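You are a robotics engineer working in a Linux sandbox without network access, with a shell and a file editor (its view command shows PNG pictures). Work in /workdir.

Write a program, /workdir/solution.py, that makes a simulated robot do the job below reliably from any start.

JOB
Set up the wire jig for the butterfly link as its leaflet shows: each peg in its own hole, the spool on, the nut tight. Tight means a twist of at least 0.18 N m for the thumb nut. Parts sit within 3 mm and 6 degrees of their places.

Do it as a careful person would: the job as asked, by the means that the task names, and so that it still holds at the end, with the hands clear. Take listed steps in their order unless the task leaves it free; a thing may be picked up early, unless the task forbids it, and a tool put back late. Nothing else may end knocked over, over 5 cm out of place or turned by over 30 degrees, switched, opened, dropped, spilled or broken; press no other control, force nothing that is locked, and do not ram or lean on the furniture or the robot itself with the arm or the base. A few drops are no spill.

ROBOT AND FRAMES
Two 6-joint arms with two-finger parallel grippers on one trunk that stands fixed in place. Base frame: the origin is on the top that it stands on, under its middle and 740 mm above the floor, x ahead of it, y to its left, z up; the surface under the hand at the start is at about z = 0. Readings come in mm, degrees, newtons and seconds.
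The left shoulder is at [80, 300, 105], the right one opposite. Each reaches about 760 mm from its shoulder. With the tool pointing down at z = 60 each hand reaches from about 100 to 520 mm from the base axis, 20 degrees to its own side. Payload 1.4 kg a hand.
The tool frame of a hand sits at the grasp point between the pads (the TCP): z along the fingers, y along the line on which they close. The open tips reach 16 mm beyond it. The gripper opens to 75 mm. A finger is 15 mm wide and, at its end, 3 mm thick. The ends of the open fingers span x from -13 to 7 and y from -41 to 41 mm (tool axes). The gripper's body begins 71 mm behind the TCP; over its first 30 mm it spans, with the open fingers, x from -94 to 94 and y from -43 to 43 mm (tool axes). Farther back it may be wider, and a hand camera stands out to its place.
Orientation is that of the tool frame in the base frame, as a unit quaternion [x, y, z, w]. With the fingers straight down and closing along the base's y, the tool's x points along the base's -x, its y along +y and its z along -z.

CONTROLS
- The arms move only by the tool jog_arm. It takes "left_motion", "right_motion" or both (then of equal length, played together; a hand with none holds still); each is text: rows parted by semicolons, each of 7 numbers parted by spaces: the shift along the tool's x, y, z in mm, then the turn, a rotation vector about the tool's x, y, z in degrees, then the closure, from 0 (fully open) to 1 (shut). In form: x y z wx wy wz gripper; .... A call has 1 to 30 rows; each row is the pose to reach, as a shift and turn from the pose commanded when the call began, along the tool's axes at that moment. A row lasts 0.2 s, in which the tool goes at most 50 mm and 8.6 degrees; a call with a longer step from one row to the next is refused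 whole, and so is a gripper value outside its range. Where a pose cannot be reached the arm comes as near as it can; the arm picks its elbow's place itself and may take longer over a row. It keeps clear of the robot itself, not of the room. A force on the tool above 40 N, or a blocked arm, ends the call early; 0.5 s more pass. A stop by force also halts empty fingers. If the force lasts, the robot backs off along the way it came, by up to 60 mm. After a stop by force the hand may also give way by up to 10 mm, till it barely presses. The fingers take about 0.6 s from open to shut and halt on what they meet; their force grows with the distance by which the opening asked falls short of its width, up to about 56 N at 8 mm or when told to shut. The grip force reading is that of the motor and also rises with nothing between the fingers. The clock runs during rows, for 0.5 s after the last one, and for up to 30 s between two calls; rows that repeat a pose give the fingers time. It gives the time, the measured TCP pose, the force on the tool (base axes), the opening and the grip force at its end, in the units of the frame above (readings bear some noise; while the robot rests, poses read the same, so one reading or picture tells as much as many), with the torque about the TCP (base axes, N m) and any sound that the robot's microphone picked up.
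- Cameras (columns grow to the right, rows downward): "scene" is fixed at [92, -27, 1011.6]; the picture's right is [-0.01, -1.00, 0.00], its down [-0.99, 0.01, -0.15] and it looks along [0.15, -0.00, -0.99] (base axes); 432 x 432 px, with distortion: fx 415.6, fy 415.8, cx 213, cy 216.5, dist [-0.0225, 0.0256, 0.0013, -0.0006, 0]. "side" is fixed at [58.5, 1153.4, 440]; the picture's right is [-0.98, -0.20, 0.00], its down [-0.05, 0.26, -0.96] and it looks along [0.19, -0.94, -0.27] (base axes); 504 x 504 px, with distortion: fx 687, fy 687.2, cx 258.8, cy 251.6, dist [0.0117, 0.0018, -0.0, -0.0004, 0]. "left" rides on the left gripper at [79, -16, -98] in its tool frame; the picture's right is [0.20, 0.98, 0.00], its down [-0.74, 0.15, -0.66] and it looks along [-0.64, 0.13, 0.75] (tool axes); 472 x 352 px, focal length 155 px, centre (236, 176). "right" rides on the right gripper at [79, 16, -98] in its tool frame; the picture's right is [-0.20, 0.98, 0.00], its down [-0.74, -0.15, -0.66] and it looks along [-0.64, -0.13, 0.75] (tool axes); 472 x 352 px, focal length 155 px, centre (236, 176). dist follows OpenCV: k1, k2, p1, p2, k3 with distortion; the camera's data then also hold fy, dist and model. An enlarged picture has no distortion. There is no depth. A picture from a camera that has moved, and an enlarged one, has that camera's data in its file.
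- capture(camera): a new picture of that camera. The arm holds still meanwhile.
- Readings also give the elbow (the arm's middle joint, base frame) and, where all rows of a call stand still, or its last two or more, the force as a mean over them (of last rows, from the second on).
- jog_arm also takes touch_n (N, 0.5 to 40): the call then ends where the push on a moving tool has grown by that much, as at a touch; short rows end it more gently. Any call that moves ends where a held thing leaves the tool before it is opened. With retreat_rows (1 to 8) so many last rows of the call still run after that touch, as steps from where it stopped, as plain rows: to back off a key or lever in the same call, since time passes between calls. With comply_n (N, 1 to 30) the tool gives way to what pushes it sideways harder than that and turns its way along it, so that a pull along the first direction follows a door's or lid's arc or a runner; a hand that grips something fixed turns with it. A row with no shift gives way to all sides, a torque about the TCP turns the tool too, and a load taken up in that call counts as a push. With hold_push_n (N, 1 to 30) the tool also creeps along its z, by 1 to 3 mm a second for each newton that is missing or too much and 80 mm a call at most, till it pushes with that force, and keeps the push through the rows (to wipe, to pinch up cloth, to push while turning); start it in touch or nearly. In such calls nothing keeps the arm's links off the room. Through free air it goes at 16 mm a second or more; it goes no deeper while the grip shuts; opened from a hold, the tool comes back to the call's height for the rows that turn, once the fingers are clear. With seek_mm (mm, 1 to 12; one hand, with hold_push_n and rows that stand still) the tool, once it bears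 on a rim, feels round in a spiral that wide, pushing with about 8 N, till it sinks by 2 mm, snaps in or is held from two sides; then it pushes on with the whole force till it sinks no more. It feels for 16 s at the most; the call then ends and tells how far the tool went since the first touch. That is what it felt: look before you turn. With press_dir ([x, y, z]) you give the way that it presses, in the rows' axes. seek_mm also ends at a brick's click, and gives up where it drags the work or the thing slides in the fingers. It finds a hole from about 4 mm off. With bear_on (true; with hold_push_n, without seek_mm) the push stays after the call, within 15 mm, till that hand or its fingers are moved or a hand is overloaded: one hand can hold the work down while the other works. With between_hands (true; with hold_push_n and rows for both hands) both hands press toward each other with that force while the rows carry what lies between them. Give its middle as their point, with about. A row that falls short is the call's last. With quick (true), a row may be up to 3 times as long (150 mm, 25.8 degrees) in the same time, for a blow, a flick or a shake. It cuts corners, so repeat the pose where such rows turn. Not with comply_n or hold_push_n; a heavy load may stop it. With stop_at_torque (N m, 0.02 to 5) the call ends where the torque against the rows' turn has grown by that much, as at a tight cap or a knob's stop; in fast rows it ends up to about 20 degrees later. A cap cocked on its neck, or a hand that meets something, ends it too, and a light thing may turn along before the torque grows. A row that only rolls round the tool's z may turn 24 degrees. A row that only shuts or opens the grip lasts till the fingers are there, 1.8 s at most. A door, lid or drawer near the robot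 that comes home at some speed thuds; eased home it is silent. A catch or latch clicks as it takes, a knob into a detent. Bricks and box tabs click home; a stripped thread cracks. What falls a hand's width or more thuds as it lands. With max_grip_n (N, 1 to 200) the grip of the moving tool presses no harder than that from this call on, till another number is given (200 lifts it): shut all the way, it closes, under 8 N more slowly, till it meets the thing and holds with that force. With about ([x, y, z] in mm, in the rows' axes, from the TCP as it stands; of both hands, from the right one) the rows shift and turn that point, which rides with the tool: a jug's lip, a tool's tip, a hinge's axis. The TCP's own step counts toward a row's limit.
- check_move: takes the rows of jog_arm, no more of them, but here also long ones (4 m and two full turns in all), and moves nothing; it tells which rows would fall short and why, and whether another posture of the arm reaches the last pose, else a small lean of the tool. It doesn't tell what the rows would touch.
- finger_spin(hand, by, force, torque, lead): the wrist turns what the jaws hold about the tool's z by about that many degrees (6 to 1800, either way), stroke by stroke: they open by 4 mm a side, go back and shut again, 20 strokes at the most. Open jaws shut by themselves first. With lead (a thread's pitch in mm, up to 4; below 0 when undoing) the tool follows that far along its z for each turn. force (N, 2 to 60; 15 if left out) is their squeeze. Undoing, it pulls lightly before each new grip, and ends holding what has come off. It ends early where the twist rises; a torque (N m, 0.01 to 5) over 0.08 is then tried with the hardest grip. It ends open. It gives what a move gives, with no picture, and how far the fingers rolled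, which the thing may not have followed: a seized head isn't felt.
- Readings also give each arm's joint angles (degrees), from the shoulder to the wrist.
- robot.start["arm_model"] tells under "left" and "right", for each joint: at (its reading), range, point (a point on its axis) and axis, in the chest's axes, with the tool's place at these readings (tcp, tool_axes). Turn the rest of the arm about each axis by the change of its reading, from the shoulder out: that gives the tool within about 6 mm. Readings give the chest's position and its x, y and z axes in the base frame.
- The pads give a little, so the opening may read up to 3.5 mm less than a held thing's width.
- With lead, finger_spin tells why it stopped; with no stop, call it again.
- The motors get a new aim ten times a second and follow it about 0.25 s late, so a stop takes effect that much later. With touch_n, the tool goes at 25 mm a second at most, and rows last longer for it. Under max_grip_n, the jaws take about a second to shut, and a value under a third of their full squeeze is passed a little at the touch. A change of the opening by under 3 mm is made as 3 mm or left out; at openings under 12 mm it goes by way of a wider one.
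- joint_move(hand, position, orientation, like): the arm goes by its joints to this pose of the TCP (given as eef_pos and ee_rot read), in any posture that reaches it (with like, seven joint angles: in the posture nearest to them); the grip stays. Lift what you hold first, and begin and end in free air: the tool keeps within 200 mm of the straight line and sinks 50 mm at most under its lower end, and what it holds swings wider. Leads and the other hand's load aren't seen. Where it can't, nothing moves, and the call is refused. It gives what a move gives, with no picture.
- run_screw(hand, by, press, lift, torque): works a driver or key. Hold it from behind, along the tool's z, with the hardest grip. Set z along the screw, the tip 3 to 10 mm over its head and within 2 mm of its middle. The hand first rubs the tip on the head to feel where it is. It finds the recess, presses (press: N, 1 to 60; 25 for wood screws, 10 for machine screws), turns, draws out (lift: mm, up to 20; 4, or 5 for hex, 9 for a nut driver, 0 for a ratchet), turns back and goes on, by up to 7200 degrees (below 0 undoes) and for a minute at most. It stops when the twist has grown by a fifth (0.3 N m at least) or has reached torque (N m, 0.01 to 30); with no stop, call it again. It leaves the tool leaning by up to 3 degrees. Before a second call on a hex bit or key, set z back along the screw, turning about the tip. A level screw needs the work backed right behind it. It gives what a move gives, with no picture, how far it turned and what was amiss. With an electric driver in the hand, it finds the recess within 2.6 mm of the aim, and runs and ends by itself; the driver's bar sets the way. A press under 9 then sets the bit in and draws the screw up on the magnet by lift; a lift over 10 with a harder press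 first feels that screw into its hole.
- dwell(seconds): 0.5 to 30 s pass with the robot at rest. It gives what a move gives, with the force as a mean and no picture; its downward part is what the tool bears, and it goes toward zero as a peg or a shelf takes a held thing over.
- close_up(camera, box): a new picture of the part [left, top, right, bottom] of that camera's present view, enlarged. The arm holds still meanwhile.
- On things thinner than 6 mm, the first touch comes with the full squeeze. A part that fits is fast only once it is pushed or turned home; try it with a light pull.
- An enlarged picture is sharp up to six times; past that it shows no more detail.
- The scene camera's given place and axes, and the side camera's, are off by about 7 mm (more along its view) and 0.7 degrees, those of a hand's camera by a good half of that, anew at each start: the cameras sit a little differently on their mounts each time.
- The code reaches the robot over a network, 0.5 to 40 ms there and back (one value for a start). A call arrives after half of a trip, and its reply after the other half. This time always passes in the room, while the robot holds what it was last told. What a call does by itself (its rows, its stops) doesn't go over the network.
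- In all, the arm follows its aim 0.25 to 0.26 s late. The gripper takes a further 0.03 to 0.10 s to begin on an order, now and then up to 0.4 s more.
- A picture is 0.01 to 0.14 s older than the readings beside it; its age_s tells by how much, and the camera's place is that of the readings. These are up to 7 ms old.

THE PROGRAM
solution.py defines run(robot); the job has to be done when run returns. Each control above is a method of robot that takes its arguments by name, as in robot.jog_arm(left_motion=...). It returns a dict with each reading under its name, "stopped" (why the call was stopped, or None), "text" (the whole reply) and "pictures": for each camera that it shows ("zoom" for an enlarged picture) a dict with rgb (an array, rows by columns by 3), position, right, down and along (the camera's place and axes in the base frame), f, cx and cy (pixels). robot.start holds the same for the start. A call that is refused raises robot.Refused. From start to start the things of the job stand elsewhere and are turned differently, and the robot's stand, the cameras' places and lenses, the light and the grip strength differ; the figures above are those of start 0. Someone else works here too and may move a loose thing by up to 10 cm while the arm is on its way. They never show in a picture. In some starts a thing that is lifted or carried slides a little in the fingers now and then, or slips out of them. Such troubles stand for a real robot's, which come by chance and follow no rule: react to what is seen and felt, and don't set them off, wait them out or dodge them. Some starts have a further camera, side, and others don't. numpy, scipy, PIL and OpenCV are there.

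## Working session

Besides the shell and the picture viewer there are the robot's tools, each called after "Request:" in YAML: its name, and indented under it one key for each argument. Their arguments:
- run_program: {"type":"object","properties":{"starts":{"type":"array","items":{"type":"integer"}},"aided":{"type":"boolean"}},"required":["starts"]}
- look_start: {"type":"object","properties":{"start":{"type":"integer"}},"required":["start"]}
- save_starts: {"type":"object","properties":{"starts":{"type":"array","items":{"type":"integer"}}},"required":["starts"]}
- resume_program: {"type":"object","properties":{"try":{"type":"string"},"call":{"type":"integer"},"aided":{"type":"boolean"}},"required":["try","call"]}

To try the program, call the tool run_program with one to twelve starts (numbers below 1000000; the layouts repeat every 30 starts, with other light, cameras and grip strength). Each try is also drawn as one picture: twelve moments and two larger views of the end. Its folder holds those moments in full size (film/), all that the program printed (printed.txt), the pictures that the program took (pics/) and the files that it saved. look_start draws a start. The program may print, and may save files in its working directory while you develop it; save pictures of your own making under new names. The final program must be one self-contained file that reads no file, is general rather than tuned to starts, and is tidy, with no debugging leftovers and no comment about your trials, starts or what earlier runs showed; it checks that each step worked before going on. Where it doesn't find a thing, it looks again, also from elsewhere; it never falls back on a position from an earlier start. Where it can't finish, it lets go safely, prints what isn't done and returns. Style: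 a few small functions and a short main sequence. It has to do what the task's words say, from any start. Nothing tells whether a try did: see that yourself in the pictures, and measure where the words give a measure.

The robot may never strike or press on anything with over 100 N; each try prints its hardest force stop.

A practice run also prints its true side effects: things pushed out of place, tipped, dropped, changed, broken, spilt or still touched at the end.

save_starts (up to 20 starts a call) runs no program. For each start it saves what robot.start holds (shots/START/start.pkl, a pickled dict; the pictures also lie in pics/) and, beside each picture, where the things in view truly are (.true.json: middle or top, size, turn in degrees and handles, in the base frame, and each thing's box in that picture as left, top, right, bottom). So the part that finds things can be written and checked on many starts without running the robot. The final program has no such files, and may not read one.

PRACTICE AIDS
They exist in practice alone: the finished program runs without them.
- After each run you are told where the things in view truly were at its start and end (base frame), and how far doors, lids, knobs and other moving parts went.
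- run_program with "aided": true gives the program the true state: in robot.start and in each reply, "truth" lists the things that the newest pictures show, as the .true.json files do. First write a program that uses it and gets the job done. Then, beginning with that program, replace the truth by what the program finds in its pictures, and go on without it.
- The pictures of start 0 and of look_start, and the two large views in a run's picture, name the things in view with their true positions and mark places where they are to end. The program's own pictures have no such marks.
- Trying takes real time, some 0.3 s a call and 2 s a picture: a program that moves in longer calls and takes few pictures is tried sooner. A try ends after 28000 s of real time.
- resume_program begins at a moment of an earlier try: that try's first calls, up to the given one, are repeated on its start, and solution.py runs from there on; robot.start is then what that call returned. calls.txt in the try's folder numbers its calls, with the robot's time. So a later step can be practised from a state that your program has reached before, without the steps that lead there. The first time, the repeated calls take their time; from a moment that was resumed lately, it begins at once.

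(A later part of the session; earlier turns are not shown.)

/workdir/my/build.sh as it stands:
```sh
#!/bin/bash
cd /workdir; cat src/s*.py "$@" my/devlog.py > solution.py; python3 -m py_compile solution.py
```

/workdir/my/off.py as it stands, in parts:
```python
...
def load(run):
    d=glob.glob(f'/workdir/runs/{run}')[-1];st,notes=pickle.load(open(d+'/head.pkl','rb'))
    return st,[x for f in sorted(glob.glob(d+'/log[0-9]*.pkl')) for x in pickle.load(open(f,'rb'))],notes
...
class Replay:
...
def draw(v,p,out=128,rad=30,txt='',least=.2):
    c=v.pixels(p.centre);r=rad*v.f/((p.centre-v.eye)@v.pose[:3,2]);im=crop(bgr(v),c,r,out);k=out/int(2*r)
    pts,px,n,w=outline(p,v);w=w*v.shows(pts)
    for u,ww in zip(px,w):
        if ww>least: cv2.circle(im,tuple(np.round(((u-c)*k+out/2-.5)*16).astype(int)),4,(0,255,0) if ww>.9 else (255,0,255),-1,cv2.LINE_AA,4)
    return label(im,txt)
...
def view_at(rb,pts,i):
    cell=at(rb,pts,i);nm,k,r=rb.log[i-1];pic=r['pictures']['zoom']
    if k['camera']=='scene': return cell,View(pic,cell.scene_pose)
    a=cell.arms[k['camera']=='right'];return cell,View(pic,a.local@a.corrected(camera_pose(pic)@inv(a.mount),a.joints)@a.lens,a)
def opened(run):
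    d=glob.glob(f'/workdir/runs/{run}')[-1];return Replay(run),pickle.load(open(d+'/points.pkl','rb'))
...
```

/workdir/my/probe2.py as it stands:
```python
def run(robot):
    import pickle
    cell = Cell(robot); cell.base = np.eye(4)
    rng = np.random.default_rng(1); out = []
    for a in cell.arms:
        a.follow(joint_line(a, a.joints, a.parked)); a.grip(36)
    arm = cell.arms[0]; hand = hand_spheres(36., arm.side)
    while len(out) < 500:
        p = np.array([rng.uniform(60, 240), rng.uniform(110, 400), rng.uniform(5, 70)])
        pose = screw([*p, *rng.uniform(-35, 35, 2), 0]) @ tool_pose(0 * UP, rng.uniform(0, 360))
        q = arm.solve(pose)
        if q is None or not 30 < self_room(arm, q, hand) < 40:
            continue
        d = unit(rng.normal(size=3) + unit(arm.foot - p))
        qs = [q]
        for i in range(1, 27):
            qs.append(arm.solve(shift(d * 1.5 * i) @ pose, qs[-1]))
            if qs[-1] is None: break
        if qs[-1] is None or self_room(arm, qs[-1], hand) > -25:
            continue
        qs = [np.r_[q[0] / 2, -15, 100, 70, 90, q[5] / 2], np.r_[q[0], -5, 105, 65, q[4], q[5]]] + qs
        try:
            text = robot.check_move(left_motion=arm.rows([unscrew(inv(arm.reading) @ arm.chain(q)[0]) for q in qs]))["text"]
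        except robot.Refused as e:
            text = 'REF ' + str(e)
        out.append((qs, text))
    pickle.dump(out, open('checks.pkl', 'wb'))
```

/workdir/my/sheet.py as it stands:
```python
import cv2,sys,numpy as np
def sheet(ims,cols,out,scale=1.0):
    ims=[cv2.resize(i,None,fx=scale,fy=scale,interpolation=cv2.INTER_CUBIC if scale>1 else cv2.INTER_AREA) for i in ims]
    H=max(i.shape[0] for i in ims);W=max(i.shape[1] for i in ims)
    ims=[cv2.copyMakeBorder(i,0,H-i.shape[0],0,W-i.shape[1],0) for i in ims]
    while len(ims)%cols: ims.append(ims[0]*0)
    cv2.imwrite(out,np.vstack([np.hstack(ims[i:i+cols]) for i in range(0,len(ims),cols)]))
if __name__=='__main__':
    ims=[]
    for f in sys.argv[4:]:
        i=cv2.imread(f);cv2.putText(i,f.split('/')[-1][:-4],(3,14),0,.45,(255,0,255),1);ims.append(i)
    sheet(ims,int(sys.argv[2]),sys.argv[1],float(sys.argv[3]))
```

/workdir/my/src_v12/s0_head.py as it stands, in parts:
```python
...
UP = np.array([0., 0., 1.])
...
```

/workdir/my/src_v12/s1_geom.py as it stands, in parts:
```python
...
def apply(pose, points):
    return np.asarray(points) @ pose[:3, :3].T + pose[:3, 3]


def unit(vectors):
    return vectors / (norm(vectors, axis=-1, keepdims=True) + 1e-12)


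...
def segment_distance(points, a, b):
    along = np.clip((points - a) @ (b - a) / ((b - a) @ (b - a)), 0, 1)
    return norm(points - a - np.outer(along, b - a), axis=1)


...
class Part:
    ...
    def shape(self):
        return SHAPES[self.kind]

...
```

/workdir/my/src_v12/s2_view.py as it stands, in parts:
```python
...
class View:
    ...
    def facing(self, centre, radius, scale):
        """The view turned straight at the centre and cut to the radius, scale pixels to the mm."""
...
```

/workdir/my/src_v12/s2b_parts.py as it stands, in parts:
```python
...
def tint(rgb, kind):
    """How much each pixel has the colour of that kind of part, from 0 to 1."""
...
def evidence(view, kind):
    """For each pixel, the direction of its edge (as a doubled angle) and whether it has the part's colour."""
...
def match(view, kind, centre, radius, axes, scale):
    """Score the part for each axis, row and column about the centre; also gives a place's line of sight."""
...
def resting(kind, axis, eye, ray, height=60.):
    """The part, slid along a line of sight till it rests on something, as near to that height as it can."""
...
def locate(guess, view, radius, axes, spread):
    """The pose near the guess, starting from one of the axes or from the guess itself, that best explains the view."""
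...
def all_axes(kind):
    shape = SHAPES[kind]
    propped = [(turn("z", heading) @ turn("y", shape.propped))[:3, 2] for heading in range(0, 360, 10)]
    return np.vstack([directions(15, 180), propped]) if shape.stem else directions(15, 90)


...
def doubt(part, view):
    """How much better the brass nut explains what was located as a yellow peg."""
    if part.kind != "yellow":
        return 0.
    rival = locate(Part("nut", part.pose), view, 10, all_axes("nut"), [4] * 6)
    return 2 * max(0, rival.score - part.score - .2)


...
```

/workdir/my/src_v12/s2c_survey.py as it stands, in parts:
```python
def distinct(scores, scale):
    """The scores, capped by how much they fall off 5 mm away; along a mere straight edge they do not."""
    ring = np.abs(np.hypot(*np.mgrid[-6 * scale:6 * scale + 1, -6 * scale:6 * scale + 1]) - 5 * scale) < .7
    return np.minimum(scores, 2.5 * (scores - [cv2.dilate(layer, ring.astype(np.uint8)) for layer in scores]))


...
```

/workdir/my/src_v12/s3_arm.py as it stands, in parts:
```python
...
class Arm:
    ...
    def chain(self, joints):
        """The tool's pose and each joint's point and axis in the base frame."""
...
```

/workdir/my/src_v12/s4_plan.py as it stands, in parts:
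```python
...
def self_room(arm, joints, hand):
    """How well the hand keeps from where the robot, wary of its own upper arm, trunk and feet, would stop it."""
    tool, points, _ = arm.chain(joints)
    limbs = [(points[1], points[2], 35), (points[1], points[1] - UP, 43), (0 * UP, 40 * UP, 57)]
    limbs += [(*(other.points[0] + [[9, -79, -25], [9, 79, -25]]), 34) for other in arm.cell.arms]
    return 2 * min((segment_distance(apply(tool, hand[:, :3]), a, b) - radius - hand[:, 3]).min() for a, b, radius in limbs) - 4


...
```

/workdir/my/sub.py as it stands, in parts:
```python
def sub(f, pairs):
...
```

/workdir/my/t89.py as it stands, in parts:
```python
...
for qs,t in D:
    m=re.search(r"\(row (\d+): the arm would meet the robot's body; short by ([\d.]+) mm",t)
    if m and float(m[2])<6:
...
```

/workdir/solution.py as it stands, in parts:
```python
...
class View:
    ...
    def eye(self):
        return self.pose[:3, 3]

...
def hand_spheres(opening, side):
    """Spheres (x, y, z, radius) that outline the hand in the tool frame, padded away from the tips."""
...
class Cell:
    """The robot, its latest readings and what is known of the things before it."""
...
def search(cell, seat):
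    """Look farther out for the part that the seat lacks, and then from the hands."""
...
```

View /workdir/my/a.png

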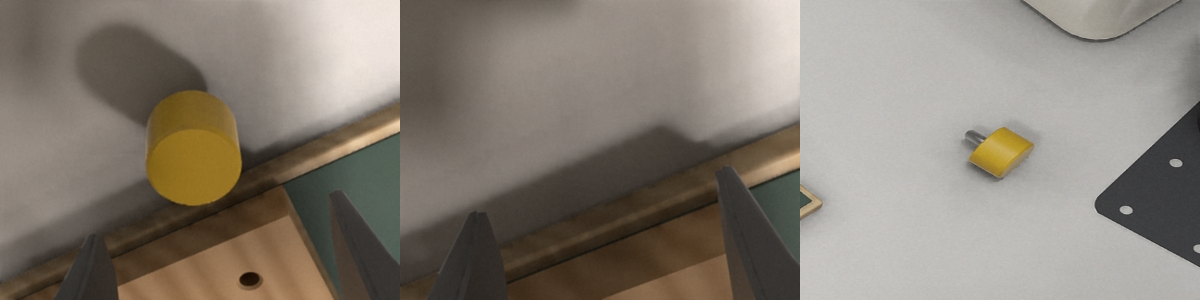

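```bash
cd /workdir && cat > my/t96.py <<'E'
exec(open('/workdir/my/off.py').read())
rb,pts=opened('048_start3025');cell,view=view_at(rb,pts,361);kind='yellow';centre=np.array([349,-118,13.])
axes = all_axes(kind);scores, ray = match(view, kind, centre, 10, axes, 2);middle = np.s_[:, 9:-9, 9:-9]
a, row, col = np.unravel_index(scores[middle].argmax(), scores[middle].shape)
seen = locate(resting(kind, axes[a], view.eye, ray(row + 9, col + 9)), view, 6, axes, [3, 3, 3, 4, 4, 4])
rival = locate(Part("nut", seen.pose), view, 10, all_axes("nut"), [4] * 6)
print(scores.max(),distinct(scores[a:a+1],2)[middle][0,row,col],seen.score,rival.score,seen.tilt)
f=view.facing(centre,30,5);e=evidence(view.facing(centre,30,2),kind)
cv2.imwrite('my/a.png',np.hstack([draw(view,seen,301,30),draw(view,rival,301,30),np.dstack([tint(f.rgb,kind)*255]*3).astype(np.uint8),cv2.resize(np.dstack([np.hypot(e[...,0],e[...,1])*255]*3).astype(np.uint8),(301,301))]))
E
python3 my/t96.py; python3 - <<'E'
s=open('/workdir/my/probe2.py').read()
s=s.replace("p = np.array([rng.uniform(60, 240), rng.uniform(110, 400), rng.uniform(5, 70)])","p = np.array([rng.uniform(-60, 170), rng.uniform(-90, 170), rng.uniform(5, 70)])")
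s=s.replace("not 30 < self_room(arm, q, hand) < 40","not (self_room(arm, q, hand) > 25 and 12 < tg(q) < 32)").replace("unit(arm.foot - p)","2 * unit(-p * [1, 1, .3])").replace("self_room(arm, qs[-1], hand) > -25","tg(qs[-1]) > -5")
s=s.replace("    while len(out) < 500","    tg = lambda q: (segment_distance(apply(arm.chain(q)[0], hand[:, :3]), 0 * UP, 300 * UP) - 45 - hand[:, 3]).min()\n    while len(out) < 400")
open('/workdir/my/probe3.py','w').write(s)
E
my/build.sh my/probe3.py
```

```text
0.77582435420179 0.5638709664344788 1.278321308620472 0.56653939712675 89.20267640190946
```

View /workdir/my/a.png

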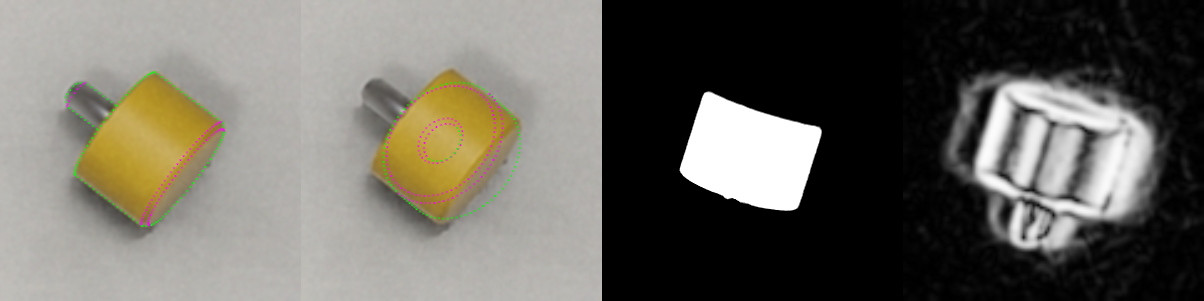

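Request:
run_program:
  starts: [2026]

```text
start 2026: the program ran to its end; ended at 52 s after 406 calls; force stops 0; side effects: none; picture: runs/049_start2026/film.png
truly, at the start (base frame, mm): small blue peg middle [331.0, -311.0, 7.0], turned -166.0 degrees; small blue peg middle [231.0, -254.0, 17.0], turned -75.0 degrees; small blue peg middle [452.0, -169.0, 25.0], turned -6.0 degrees; small blue peg middle [156.0, -90.0, 15.0], turned 20.0 degrees; medium red peg middle [452.0, -112.0, 25.0], turned -128.0 degrees; medium red peg middle [459.0, -226.0, 25.0], turned 153.0 degrees; large yellow peg middle [308.0, -335.0, 15.0], turned -86.0 degrees; large yellow peg middle [441.0, 3.0, 25.0], turned -73.0 degrees; copper wire spool middle [332.0, 128.0, 25.0], turned 35.0 degrees; brake collar middle [138.0, 84.0, 15.0], turned -144.0 degrees; thumb nut middle [129.0, 231.0, 12.0], turned 9.0 degrees; short brown ring cone middle [534.0, 377.0, 28.0], turned -77.0 degrees; short beige ring cone middle [509.0, 484.0, 28.0], turned -77.0 degrees; teal t-shirt middle [423.0, -531.0, 36.0], its own corners (two of the hem, then the upper outer ends) [[445.0, -607.0, 5.0], [421.0, -538.0, 5.0], [507.0, -460.0, 5.0], [361.0, -602.0, 5.0]], the middle of its top edge [426.0, -444.0, 9.0], 20% lying open; white basket middle [432.0, -532.0, 43.0], turned 13.0 degrees; tall beige ring cone middle [527.0, 534.0, 40.0], turned -77.0 degrees
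truly, at the end (base frame, mm): small blue peg middle [331.0, -311.0, 7.0], turned -166.0 degrees; small blue peg middle [231.0, -254.0, 17.0], turned -75.0 degrees; small blue peg middle [452.0, -169.0, 25.0], turned -6.0 degrees; small blue peg middle [156.0, -90.0, 15.0], turned 20.0 degrees; medium red peg middle [452.0, -112.0, 25.0], turned -128.0 degrees; medium red peg middle [459.0, -226.0, 25.0], turned 153.0 degrees; large yellow peg middle [308.0, -335.0, 15.0], turned -86.0 degrees; large yellow peg middle [441.0, 3.0, 25.0], turned -73.0 degrees; copper wire spool middle [332.0, 128.0, 25.0], turned 35.0 degrees; brake collar middle [138.0, 84.0, 15.0], turned -144.0 degrees; thumb nut middle [129.0, 231.0, 12.0], turned 9.0 degrees; green project board middle [301.0, -3.0, 13.0], turned -77.0 degrees; wire jig middle [251.0, -7.0, 46.0], turned -77.0 degrees; teal t-shirt middle [423.0, -531.0, 36.0], its own corners (two of the hem, then the upper outer ends) [[445.0, -607.0, 5.0], [421.0, -538.0, 5.0], [507.0, -460.0, 5.0], [361.0, -602.0, 5.0]], the middle of its top edge [426.0, -444.0, 9.0], 20% lying open; white basket middle [432.0, -532.0, 43.0], turned 13.0 degrees; short brown ring cone middle [534.0, 377.0, 28.0], turned -77.0 degrees
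```

```bash
cd /workdir && cp my/final_v3.py solution.py; cat > my/t97.py <<'E'
exec(open('/workdir/my/off.py').read())
import re
run=sorted(os.listdir('runs'))[-1];print(run)
D=pickle.load(open(f'runs/{run}/checks.pkl','rb'));rb=Replay(run);c=Cell(rb);c.base=np.eye(4);a=c.arms[0];Q=[];free=[]
for qs,t in D:
    m=re.search(r"\(row (\d+): the arm would meet the robot's body; short by ([\d.]+) mm",t)
    if m and float(m[2])<6:
        i=int(m[1])-1-round(float(m[2])/1.5);Q.append((qs[i]+qs[i+1])/2)
    if 'every' in t: free.append(qs[-1])
H=hand_spheres(36.,1);X=np.array([apply(a.chain(q)[0],H[:,:3]) for q in Q+free]);n=len(Q);print(n,len(free))
def gaps(v):
    x=X.reshape(-1,3)
    return np.array([(segment_distance(x,np.array([v[4],0,0]),np.array([v[4],0,z]))-r).reshape(len(X),-1)-H[:,3] for z,r in (v[:2],v[2:4])]).transpose(1,0,2)
def rep(v):
    G=gaps(v);g=G.min((1,2));w=G.min(2).argmin(1);s=G.min(1).argmin(1);grp=np.where(H[:,2]>5,0,np.where(H[:,2]>-20,1,np.where(H[:,2]>-65,2,np.where(H[:,0]>0,3,4))))[s]
    for k in range(2):
        for j in range(5):
            m=((w==k)&(grp==j))[:n]
            if m.sum(): print(k,['tip','finger','base','cam','body'][j],m.sum(),np.percentile(g[:n][m],[2,15,50,85,98]))
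    if free: print('free',np.percentile(g[n:],[0,5,25]))
rep([40,57,41,1,0])
def res(v): g=gaps(v).min((1,2));return np.r_[g[:n],np.minimum(g[n:]+3,0)]
r=least_squares(res,[40,57,100,45,0.],loss='soft_l1',f_scale=2,max_nfev=25);print(r.x);rep(r.x)
E
python3 my/t97.py
```

```text
049_start2026
48 233
0 tip 12 [-5.15 -3.42 -2.01 -1.03 -0.44]
0 finger 9 [-6.88 -6.02 -3.13 -2.43 -1.95]
0 base 18 [-16.56  -7.4   -4.46  -3.09  -0.27]
0 body 9 [-15.78 -11.86  -8.6   -5.06   3.37]
free [-21.81 -14.01   0.1 ]
[-45.59  65.83 147.03  28.78  -3.37]
0 tip 21 [-10.94  -6.54   1.2    5.09   6.35]
0 finger 7 [-6.14 -6.1   3.04  4.56  4.65]
0 base 8 [-10.94  -8.11  -0.38   7.07   8.04]
0 body 3 [-4.38 -2.61  2.17  5.52  6.77]
1 base 1 [-2.16 -2.16 -2.16 -2.16 -2.16]
1 body 8 [-2.32 -1.61  5.25  8.8   9.6 ]
free [-10.91  -3.29   2.9 ]
```

```bash
cd /workdir && wc -l src/* && cat src/s2c_survey.py
```

```text
   93 src/s0_head.py
  133 src/s1_geom.py
  208 src/s2_view.py
  208 src/s2b_parts.py
   71 src/s2c_survey.py
  220 src/s3_arm.py
  133 src/s4_plan.py
  157 src/s5_cell.py
  298 src/s6_grasp.py
  381 src/s7_act.py
 1902 total
def distinct(scores, scale):
    """The scores, capped by how much they fall off 5 mm away; along a mere straight edge they do not."""
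    ring = np.abs(np.hypot(*np.mgrid[-6 * scale:6 * scale + 1, -6 * scale:6 * scale + 1]) - 5 * scale) < .7
    return np.minimum(scores, 2.5 * (scores - [cv2.dilate(layer, ring.astype(np.uint8)) for layer in scores]))


def may_be_loose(cell, centre, eye):
    """Whether something seen there is within reach, and neither a known part nor the furniture."""
    sight = centre + unit(eye - centre) * np.arange(-30, 100, 3)[:, None]
    known = any(part.distance(sight).min() < 2 for part in cell.parts)
    in_reach = min(norm(centre - arm.foot) for arm in cell.arms) < 620
    return in_reach and not known and room_distance(cell, sight[sight[:, 2] >= centre[2]]).min() > -6


def likely_places(cell, kind, tiles):
    """The places in the tiles (view, centre, radius) that look most like that kind of part."""
    axes, found, places = directions(22.5 if kind in ("collar", "nut") else 30, 90), [], []
    for view, centre, radius in tiles:
        scores, ray = match(view, kind, centre, radius, axes, 1)
        scores = distinct(scores, 1)
        best = scores.max(0)
        peaks = np.argwhere((best == ndimage.maximum_filter(best, 15)) & (best > .4))
        found += [(best[row, col], axes[scores[:, row, col].argmax()], view.eye, ray(row, col)) for row, col in peaks]
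    for _, axis, eye, ray in sorted(found, key=lambda peak: -peak[0]):
        centre = resting(kind, axis, eye, ray).centre
        if may_be_loose(cell, centre, eye) and all(norm((centre - other)[:2]) > 13 for other in places):
            places.append(centre)
            yield centre


def seen_from_afar(kind, view, centre):
    axes = all_axes(kind)
    scores, ray = match(view, kind, centre, 10, axes, 2)
    scores[0] += .1
    middle = np.s_[:, 9:-9, 9:-9]
    i, row, col = np.unravel_index(scores[middle].argmax(), scores[middle].shape)
    seen = locate(resting(kind, axes[i], view.eye, ray(row + 9, col + 9)), view, 6, axes, [3, 3, 3, 4, 4, 4])
    upright = seen.tilt < (13 if seen.shape.bore else 22)
    part = resting(kind, UP if upright else levelled(seen, view).axis, view.eye, seen.centre - view.eye)
    part.score = distinct(scores[i:i + 1], 2)[middle][0, row, col] - doubt(seen, view)
    return part


def lacking(cell, kind):
    """How many parts of that kind have not been found."""
    return sum(seat.kind == kind for seat in SEATS) - sum(part.kind == kind for part in cell.parts)


def accept(cell, found, least=.62):
    """Add the best of the found parts to the known ones, as far as such parts are lacking."""
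    for part in sorted(found, key=lambda part: -part.score):
        if part.score > least and lacking(cell, part.kind) > 0 and all(other.distance(part.centre) > 2 for other in cell.parts):
            cell.parts.append(part)


def survey(cell, arm, centres, radius):
    """Accept the parts that are plain to see about the centres; gives the doubtful ones too. Failed tries raise doubt."""
    tiles, found = [(look(cell, arm, centre, radius + 22), centre, radius) for centre in centres], []
    for kind in ("blue", "red", "spool", "yellow", "nut", "collar"):
        if lacking(cell, kind) > 0:
            places = itertools.islice(likely_places(cell, kind, tiles), lacking(cell, kind) + 3)
            seen = [seen_from_afar(kind, look(cell, arm, place, 44), place) for place in places]
            note('survey', kind, [(p.centre.round(0).tolist(), round(p.tilt), round(float(p.score), 2)) for p in seen])  #dbg
            for part in seen:
                failures = sum(norm(pose[:3, 3] - part.centre) < 30 for pose in cell.failures)
                part.score -= .08 * (min(failures, 2) if arm else failures)
            accept(cell, seen, .9)
            found += seen
    return found
```

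```bash
cd /workdir && cat src/s7_act.py
```

```text
# ---------------------------------------------------------------- handling the parts

def sight_part(arm, part, radius, axes):
    """The part as the hand's camera shows it near where it is expected. Its size there corrects the hand's pose."""
    view, known = look(arm.cell, arm, part.centre, part.shape.size + radius + 3), radius < 8
    seen = locate(part, view, radius, axes, [min(radius, 12) / 2] * 3 + [6] * 3)
    seen = levelled(locate(seen, view, 3, axes_near(seen.axis), [3, 3, 3, 5, 5, 5]), view)
    placed = slid(seen, view.eye, part.centre) if known or arm.cell.other(arm).held else grounded(seen, view.eye)
    note('sight', part.kind, placed.centre, 'raw', seen.centre[2], 'moved', placed.centre - part.centre, 'tilt', seen.tilt, 'turned', angle_between(seen.axis, part.axis), 'score', seen.score); shot(view, seen)  #dbg
    may_be_edge = part.kind == "collar" and abs(seen.axis @ part.axis) < .85
    if seen.score < (.6 if known and norm(placed.centre - part.centre) < 2.5 else .85 + .4 * may_be_edge + doubt(seen, view)):
        raise Trouble(f"the {part.name} is not where it was")
    arm.local = shift((.45 if known else .85) * (placed.centre - seen.centre)) @ arm.local
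    return placed


def anchor(arm, seen, part):
    """Put a small sideways shift down to the hand, not to the part: the scene camera knows places better."""
    if seen.apart(part) < 13:
        drift = shift((part.centre - seen.centre) * [1, 1, 0])
        arm.local, seen.pose = drift @ arm.local, drift @ seen.pose


def sight_held(arm, lifted=True):
    """Check that the part is in the fingers and see how it sits. Once lifted, it has most likely slid down."""
    held, down = arm.held, -arm.pose[2, :3]
    if not -5 < arm.opening - width(held) < 2:
        raise Trouble(f"the {held.name} is not in the fingers")
    view = look_at_hand(arm, held.centre, held.shape.size + 10)
    squared = unit(held.axis * ([0, 1, 0] if by_faces(held) else [1, 0, 1]))
    axes = np.array([turn("y", angle)[:3, :3] @ squared for angle in range(-30, 31, 6)])
    seen = locate(held, view, 8, axes, [2, 2, 2, 3, 5, 3])
    likely = slid(seen, view.eye, held.centre, np.eye(3) + np.outer(down, down) * (-.9 if lifted else 9)).centre
    raw = seen.centre.copy()  #dbg
    seen.pose[:3, 3] += np.clip(.8 - .15 * norm(likely - held.centre), 0, 1) * (likely - seen.centre)
    note('held', seen.centre, 'raw', raw, 'moved', seen.centre - held.centre, 'axis', seen.axis, 'turned', angle_between(seen.axis, held.axis), 'score', seen.score, 'open', arm.opening); shot(view, seen)  #dbg
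    if seen.score < .5:
        raise Trouble(f"the {held.name} sits badly in the fingers")
    arm.held = seen


def sight_jig(arm):
    """Correct the hand's pose by the holes that its camera shows."""
    view = look(arm.cell, arm, HOLES.mean(0), 62)
    before = view.pose
    holes = register(view, 14, (3, .7), arm.cell.parts)
    if len(holes) == 0:
        raise Trouble("the jig's holes are not to be seen")
    was = arm.pose  #dbg
    arm.local = view.pose @ inv(before) @ arm.local
    note('jig', len(holes), unscrew(inv(was) @ arm.pose))  #dbg


def approach(stance, opening=None):
    """Take the other arm out of the way and go to where the stance begins."""
    arm = stance.arm
    arm.cell.attempt = stance.pose
    park(arm.cell.other(arm))
    if opening:
        arm.grip(opening)
    travel(arm, stance.ready)


def close_on(stance, part):
    """Bring the fingers round the part, led by the camera and in more stages where it is tight, and shut them."""
    arm, beside_body = stance.arm, by_stem(stance.hold) and abs(part.axis @ stance.way) < .7
    stages = [1, .6, .3, 0] if stance.cost > 4 else [1, 0]
    stops = [stage * (part.shape.half + 12) * stance.way - 4 * beside_body * part.axis for stage in stages]
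    arm.grip(stance.opening)
    for stop in stops + [0 * UP] * int(beside_body):
        arm.settle(shift(stop) @ aligned(stance.pose, stance.hold.pose, part.pose), within=1.5)
        part = sight_part(arm, part, 6, axes_near(part.axis))
        arm.settle(shift(stop) @ aligned(stance.pose, stance.hold.pose, part.pose), within=1)
    arm.held = Part(part.kind, inv(arm.pose) @ part.pose)
    note('closing', arm.held.centre - stance.hold.centre, arm.held.axis)  #dbg
    arm.held.pose[1, 3] = stance.hold.centre[1]
    arm.grip(0, max_grip_n=40)
    sight_held(arm, lifted=False)


def lift(arm, seat):
    """Raise the held part clear of what it stood on or in."""
    on_seat = arm.load.apart(seat) < 12
    arm.nudge(max(30, on_seat * (entry_height(seat) + 12 + seat.centre[2] - arm.load.centre[2])) * UP)


def pick(cell, parts, seat):
    """Take up the part that is easiest to bring to the seat; gives the arm that holds it."""
    for tolerance in (5, 7, 9, 11):
        part, stance = plan_grasp(cell, parts, seat)
        approach(stance, stance.opening + 12)
        room = min([40] + [part.apart(other) for other in cell.parts if other.kind == part.kind and other is not part])
        seen = sight_part(stance.arm, part, max(room / 2, 9), all_axes(part.kind))
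        anchor(stance.arm, seen, part)
        as_planned = angle_between(seen.axis, part.axis) < 10 and norm(seen.centre - part.centre) < tolerance + 5 * (stance.cost < 2)
        part.pose = seen.pose
        note('leeway', leeway(stance.arm, stance.pose, stance.ready, stance.opening))  #dbg
        if as_planned and leeway(stance.arm, stance.pose, stance.ready, stance.opening) > 8 - tolerance:
            close_on(stance, seen)
            cell.parts.remove(part)
            lift(stance.arm, seat)
            return stance.arm
    raise Trouble(f"it is not clear how the {seat.name} lies")


def let_go(arm, opening, away):
    arm.held = None
    arm.grip(opening)
    arm.nudge(away)


def lower(arm, goal, steer=False, stride=2.5):
    """Lower the held part's nose to the goal step by step. Gives False, easing off, if something bears it first."""
    free, lag = arm.force[2], 0.
    while (miss := goal - arm.load.nose)[2] < -1:
        step = np.r_[.6 * steer * miss[:2], np.clip(miss[2], -stride, -1.5)]
        arm.nudge(step)
        lag = max(0., lag + miss[2] - step[2] - (goal - arm.load.nose)[2])
        note('  down', arm.load.nose - goal, 'lag', lag, arm.force)  #dbg
        if lag > 1 and lag + arm.force[2] - free > 10:
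            arm.nudge(.7 * lag * UP)
            return False
    return True


def lay_down(arm):
    put, rest, stance = plan_rest(arm)
    note('lay', put.centre, put.axis, stance.cost)  #dbg
    approach(stance)
    arm.settle(shift(12 * UP) @ stance.pose, within=2)
    lower(arm, put.nose - 8 * UP)
    note('laid', arm.load.centre - put.centre)  #dbg
    let_go(arm, arm.opening + 12, 35 * stance.way)
    arm.cell.parts.append(rest)


def hand_over(giver, seat):
    """Pass a part that is held by its stem to the other hand, which takes it by its body."""
    sight_held(giver)
    stance, joints = plan_meeting(giver, seat)
    taker = stance.arm
    travel(giver, joints)
    sight_held(giver)
    taker.grip(stance.opening + 20)
    travel(taker, stance.ready)
    close_on(stance, sight_part(taker, giver.load, 20, axes_near(giver.load.axis)))
    let_go(giver, giver.opening + 14, -45 * giver.pose[:3, 2])
    park(giver)
    return taker


# ---------------------------------------------------------------- fitting the parts

def allowed_gap(seat):
    """How high above its seat a part may stay when it is put on; the nut stays on the thread."""
    return 11. if seat.kind == "nut" else 2.


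def held_gap(arm, seat):
    """How high the hand's camera shows the held part above its seat."""
    sight_jig(arm)
    sight_held(arm)
    note('gap', arm.load.nose - seat.nose, arm.force)  #dbg
    return (arm.load.nose - seat.nose)[2]


def put_on(arm, seat):
    """Lead the held part by sight into its hole or over the stud, and down till something bears it."""
    mouth = seat.nose + entry_height(seat) * UP
    for height in (4, -4):
        sight_jig(arm)
        if not lower(arm, mouth + height * UP, steer=True):
            return
    if lower(arm, seat.nose + (allowed_gap(seat) + 2) * UP, stride=6):
        lower(arm, seat.nose - 8 * UP)


def insert(arm, seat):
    """Bring the held part down on its seat and let go of it. Gives False if it is not held well enough for that."""
    for attempt in range(4):
        stance = seat_stance(arm, seat, arm.held)
        if stance.cost > 25 or arm.held.tilt < (165 if seat.kind == "nut" else 137):
            return False
        approach(stance)
        sight_held(arm)
        if angle_between(arm.held.axis, stance.hold.axis) > 4 or norm(arm.held.centre - stance.hold.centre) > 5:
            continue
        arm.settle(shift((entry_height(seat) + 11) * UP) @ aligned(stance.pose, arm.held.pose, seat.pose), within=1.5)
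        put_on(arm, seat)
        gap = held_gap(arm, seat)
        if gap > allowed_gap(seat) + 2:
            note('BLOCKED', arm.load.nose - seat.nose - entry_height(seat) * UP)  #dbg
            arm.jog([np.zeros(6)] * 3, hold_push_n=12 + 4 * attempt, seek_mm=7, press_dir=(-arm.pose[2, :3]).round(3).tolist())
            note('seek', arm.load.nose - seat.nose - entry_height(seat) * UP, arm.force)  #dbg
            gap = held_gap(arm, seat)
        if gap < allowed_gap(seat) + 2:
            let_go(arm, stance.opening, 30 * stance.way)
            return True
        if abs(gap - entry_height(seat)) < 5:
            on_rim = slid(arm.load, apply(arm.pose, arm.lens[:3, 3]), seat.centre + entry_height(seat) * UP, np.diag(UP))
            arm.held.pose = inv(arm.pose) @ on_rim.pose
        lift(arm, seat)
    raise Trouble(f"the {seat.name} does not go on")


def seat_gap(arm, seat):
    """How high the hand's camera shows the part above its seat; endless if it is not there."""
    sight_jig(arm)
    guess = Part(seat.kind, shift(allowed_gap(seat) / 3 * UP) @ seat.pose)
    view = look(arm.cell, arm, guess.centre, seat.shape.size + 14)
    seen = slid(locate(guess, view, 10, axes_near(UP), [3] * 6), view.eye, seat.centre, np.diag([1, 1, 0]))
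    note('SEATED', seat.kind, seen.centre - seat.centre, seen.tilt, seen.score); shot(view, seen)  #dbg
    gap = (seen.centre - seat.centre)[2]
    return gap if seen.score > .85 and seen.tilt < 5 and seen.apart(seat) < 2 and gap > -2.5 else np.inf


def hover(cell, seat):
    """Bring an empty hand over the seat; gives its stance there."""
    parts, cell.parts = cell.parts, [part for part in cell.parts if part.fitted or part.apart(seat) > 40]
    stance = cheapest(seat_stance(arm, seat, best_hold(arm, seat)[1]) for arm in cell.arms)
    cell.parts = parts
    if stance.arm is None:
        raise Trouble(f"the {seat.name}'s place is out of reach")
    approach(stance, stance.opening)
    return stance


def stroke_span(stance, seat):
    """From and to which turn, from the stance, the hand can go round the nut."""
    arm, span = stance.arm, []
    hand = hand_spheres(stance.opening, arm.side)
    for sign in (-1, 1):
        angle, joints = 0, stance.ready
        while abs(angle) < 150:
            joints = arm.solve(turned(stance.pose, seat.centre, angle + 10 * sign), joints, margin=6.)
            if joints is None or clearance(arm, joints, hand[hand[:, 2] < -20]) < 12:
                break
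            angle += 10 * sign
        span.append(angle)
    first = max(span[0], min(-85, span[1] - 170))
    return first, min(span[1], first + 170)


def run_down(stance, seat, gap):
    """Spin the nut lightly, stroke by stroke, till it resists; gives the twist that the free strokes took."""
    arm, (first, last), drags = stance.arm, stroke_span(stance, seat), []
    start = turned(stance.pose, seat.centre, first)
    arm.grip(stance.opening)
    arm.move(shift(25 * UP) @ start)
    arm.settle(start, within=1.5)
    nut = Part("nut", shift(gap * UP) @ seat.pose)
    view = look(arm.cell, arm, nut.centre, nut.shape.size + 10)
    nut = slid(locate(nut, view, 5, [UP], [3] * 6), view.eye, nut.centre, np.diag(UP))
    note('nut', first, last, nut.centre - seat.centre, nut.score); shot(view, nut)  #dbg
    start = shift((nut.centre - seat.centre) * [1, 1, 0]) @ start
    for _ in range(int((gap + 3) / PITCH * 360 / max(last - first, 30))):
        arm.move(start)
        arm.grip(0, max_grip_n=15)
        if abs(arm.opening - width(stance.hold)) > 5:
            raise Trouble("the nut is not between the fingers")
        resists = arm.roll(nut.centre, last - first, stop_at_torque=.15)
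        note('  stroke', arm.pose[:3, 3] - seat.centre, arm.force, arm.twist, arm.opening, resists)  #dbg
        drags += [] if resists else [arm.twist]
        arm.grip(stance.opening)
        if resists:
            break
        arm.roll(nut.centre, first - last)
    return drags


def tighten(cell, seat):
    """Run the nut down to the collar and twist it until it is tight."""
    stance, drags = hover(cell, seat), []
    arm, gap = stance.arm, seat_gap(stance.arm, seat)
    for _ in range(4):
        if gap > allowed_gap(seat):
            raise Trouble("the nut is not on the stud")
        drags += run_down(stance, seat, gap)
        arm.nudge(25 * UP)
        arm.move(shift(25 * UP) @ stance.pose)
        gap = seat_gap(arm, seat)
        if gap < 2:
            arm.settle(stance.pose, within=1)
            arm.grip(0, max_grip_n=200)
            twists, wanted = [0], NUT_TWIST + np.clip(np.median(drags or [.1]), 0, .25)
            while min(twists[-2:]) < wanted and twists[-1] < wanted + .2 and len(twists) < 35:
                arm.roll(seat.centre, 1.5)
                twists.append(arm.twist)
            note('TWISTS', wanted, twists)  #dbg
            let_go(arm, stance.opening, 30 * UP)
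            if twists[-1] >= wanted:
                return
    raise Trouble("the nut does not come tight")


def fit(cell, seat):
    """Bring a part to the seat. Gives False if it has only been laid down to be taken anew."""
    if not cell.loose(seat.kind):
        search(cell, seat)
    parts = cell.loose(seat.kind)
    arm = pick(cell, [part for part in parts if box_distance(part.centre * [1, 1, 0], PLATE) <= 0] or parts, seat)
    if by_stem(arm.held):
        arm = hand_over(arm, seat)
    if not insert(arm, seat):
        lay_down(arm)
        return False
    if seat_gap(arm, seat) > allowed_gap(seat):
        raise Trouble(f"the {seat.name} is not in its place")
    return True


def empty_hands(cell, seat):
    """Lay down what is held and get both hands clear."""
    for arm in sorted(cell.arms, key=lambda arm: 1 + by_stem(arm.held) if arm.held else 0):
        other = cell.other(arm)
        if norm((arm.pose - other.pose)[:3, 3]) < 80:
            let_go(arm, arm.opening + 12, -70 * arm.pose[:3, 2])
        elif arm.held and arm.opening > 2:
            lift(arm, seat)
            lay_down(arm)
        elif clearance(arm, arm.joints, loaded_hand(arm)) < 20:
            let_go(arm, arm.opening + 6, 35 * UP)
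        arm.held = None


def persist(cell, seat):
    """Fit a part at the seat. After each trouble, clear the hands, look anew and try again."""
    troubled = False
    for _ in range(20):
        try:
            if troubled:
                empty_hands(cell, seat)
                look_around(cell)
            if (troubled and seat_gap(hover(cell, seat).arm, seat) <= allowed_gap(seat)) or fit(cell, seat):
                if seat.kind == "nut":
                    tighten(cell, seat)
                cell.parts = [part for part in cell.parts if part.fitted or part.apart(seat) > 10] + [seat]
                return
            troubled = False
        except Trouble as trouble:
            print(f"Trying again: {trouble}.")
            note('TROUBLE', trouble)  #dbg
            troubled = True
            cell.failures.append(cell.attempt)
    raise Trouble(f"the {seat.name} could not be fitted")


def unfilled(cell):
    return [seat for seat in SEATS if seat not in cell.parts]


def give_up(cell):
    """Leave nothing in the hands and take them away, as far as that can be done."""
    with contextlib.suppress(Trouble):
        empty_hands(cell, (unfilled(cell) or SEATS)[0])
    for arm in cell.arms:
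        with contextlib.suppress(Trouble):
            if arm.held:
                lower(arm, arm.load.nose * [1, 1, 0] - 8 * UP)
                let_go(arm, arm.opening + 12, 35 * UP)
            park(arm)


def run(robot):
    cell = Cell(robot)
    try:
        find_jig(cell)
        calibrate(cell)
        look_around(cell)
        for _ in range(3):
            for seat in unfilled(cell):
                persist(cell, seat)
            look_around(cell)
            if not unfilled(cell):
                note('DONE')  #dbg
                return
    except Trouble as trouble:
        print(f"Stopped: {trouble}.")
        note('TROUBLE final', trouble)  #dbg
        give_up(cell)
    print("Not fitted:", ", ".join(seat.name for seat in unfilled(cell)) or "nothing")
```

```bash
cd /workdir && cat > my/e70.py <<'EOF'
exec(open('my/sub.py').read())
sub('s7_act.py',[('''    return 11. if seat.kind == "nut" else 2.
''','''    return {"nut": 11., "spool": 3.}.get(seat.kind, 2.)
'''),('and gap > -2.5 else','and gap > -4 else')])
sub('s2c_survey.py',[('''    part.score = distinct(scores[i:i + 1], 2)[middle][0, row, col] - doubt(seen, view)
''','''    by_colour = 0 if part.shape.bore else seen.score - .4
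    part.score = max(distinct(scores[i:i + 1], 2)[middle][0, row, col], by_colour) - doubt(seen, view)
''')])
EOF
python3 my/e70.py && grep -n "bore" src/s0_head.py src/s1_geom.py src/s2b_parts.py | head -20; cat src/s0_head.py | sed -n 1,93p; cat my/final.sh my/build.sh my/sum.sh
```

```text
src/s0_head.py:51:    bore: float
src/s2b_parts.py:49:    blocked = (off_axis >= 1.23 * shape.bore) & (off_axis < np.interp(sight[..., 2], *outside.T[::-1], 0, 0) - .2)
src/s2b_parts.py:84:    pin = ((points - part.centre) @ part.axis < -part.shape.half - .1) & (part.shape.bore == 0)
src/s2b_parts.py:87:    image[..., 2] = shown * (.5 * body / body.sum() - .3 * (part.shape.bore == 0) * around / around.sum())
src/s2b_parts.py:204:    in_hole = part.tilt < 10 and not part.shape.bore and top[2] > RACK[1, 2] + part.shape.half + 6
"""Set up the wire jig for the butterfly link.

Units are mm, degrees and newtons. All places are in the jig's frame: the origin lies on the table
under the middle of the plate, x runs from the stud toward the holes, y toward the leaflet, z up.
A part's frame has its origin in the middle of its body and z along its axis, up when it is fitted.
"""
import contextlib
import copy
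import functools
import itertools
from dataclasses import dataclass

import cv2
import numpy as np
from scipy import ndimage
from scipy.optimize import differential_evolution, least_squares
from scipy.spatial import cKDTree
from scipy.spatial.transform import Rotation

inv, norm = np.linalg.inv, np.linalg.norm
UP = np.array([0., 0., 1.])

# ---------------------------------------------------------------- the kit and its leaflet

PLATE_TOP = 28.
HOLES = np.array([[-21.5 + 18 * col, 36. - 18 * row, PLATE_TOP] for row in range(5) for col in range(7)])
STUD = np.array([-72.5, 0., PLATE_TOP])
STUD_TOP = 82.
BOARD = np.array([[-252., -90, 0], [268, 190, 10]])
PLATE = np.array([[-107.5, -56, 0], [107.5, 56, PLATE_TOP]])
RACK = np.array([[138., -42, 0], [266, 102, 25]])
BASKET = np.array([[429., -105, 0], [680, 215, 90]])
SIDE_WALL = 680.
LEAFLET_FOOT, LEAFLET_SPAN, LEAFLET_LEAN = 212., (-235., 270.), np.radians(27)
TILES = np.array([[x, y, 15.] for x in (-270, -70, 130, 330) for y in (-120, 105)])
OUTER_TILES = np.array([[x, y, 15.] for x, y in [(-480, -100), (-480, 130), (-370, 330), (400, 330),
                                                 (-100, -320), (130, -320), (330, -320)]])
PITCH, NUT_TWIST = 1.25, .27

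# (row, column) in the leaflet's view from above; the stud lies beside column 0
PATTERN = {"blue": [(2, 3), (0, 3), (3, 0), (3, 6)], "yellow": [(1, 1), (1, 5)], "red": [(4, 2), (4, 4)]}


@dataclass(frozen=True)
class Shape:
    """A solid of revolution: a body about the origin and, under it, a thinner stem (pin or boss)."""
    radius: float
    half: float
    stem_radius: float
    stem: float
    bore: float
    chamfer_contrast: float
    profile: tuple

    @property
    def size(self):
        return norm(self.profile, axis=1).max()

    @property
    def girth(self):
        """About the length of its outline."""
        return 7 * self.radius + 4 * self.half

    @property
    def propped(self):
        """Its tilt when it lies on the rim of its body and the end of its stem."""
        return 90 - np.degrees(np.arctan2(self.radius - self.stem_radius, self.stem - .7))

    def surface(self):
        angles = np.radians(np.arange(0, 360, 15))
        return np.vstack([np.c_[r * np.cos(angles), r * np.sin(angles), z + 0 * angles] for r, z in self.profile])


def peg_shape(r):
    corners = (0, -20), (2.1, -20), (3, -18.8), (3, -9), (r, -8.8), (r, 8), (r - 1, 9), (0, 9)
    return Shape(r, 9., 3., 11., 0., .3, tuple((.99 * r, .99 * z) for r, z in corners))


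SHAPES = {
    "blue": peg_shape(7.), "yellow": peg_shape(13.), "red": peg_shape(10.),
    "spool": Shape(25., 15., 0., 0., 4.5, .4, ((4.5, -15), (25, -15), (25, -12), (21.8, -12), (21.8, 12), (25, 12),
                                               (25, 15), (5.5, 15), (4.5, 14))),
    "collar": Shape(15., 4.5, 0., 0., 4.5, .4, ((5.5, -4.5), (14.4, -4.5), (15, -3.9), (15, 3.9), (14.4, 4.5),
                                                (5.5, 4.5), (4.5, 3.5), (4.5, -3.5))),
    "nut": Shape(13., 4.5, 7., 5., 4.1, .6, ((4.9, -9.3), (7, -9.3), (7, -4.5), (12, -4.45), (13.2, -3.6),
                                             (13.2, 3.6), (12, 4.5), (4.9, 4.5), (4.1, 3.7), (4.1, -8.5))),
}


class Trouble(Exception):
    """A step that did not work."""


#!/bin/bash
cd /workdir; cat src/s*.py | grep -v '#dbg$' > solution.py; python3 -m py_compile solution.py
#!/bin/bash
cd /workdir; cat src/s*.py "$@" my/devlog.py > solution.py; python3 -m py_compile solution.py
#!/bin/bash
# summary of runs: sum.sh 015
for d in /workdir/runs/$1*; do echo "== $(basename $d) $(grep -c SEATED $d/notes.txt) seated"; grep -E "TROUBLE|BLOCKED|seek|PRESS|TWISTS|DONE|Trouble|Error|meeting|lay |laid" $d/notes.txt | grep -v "raise " | cut -c1-${2:-170}; done
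```

```bash
cd /workdir && my/final.sh && grep -nE "note\(|shot\(|#dbg|open\(|truth" solution.py; wc solution.py; python3 -m pyflakes solution.py 2>&1 | head; cp -r src my/src_v13; cp solution.py my/final_v4.py
```

```text
 1876 11420 89518 solution.py
python3.13: No module named pyflakes
```

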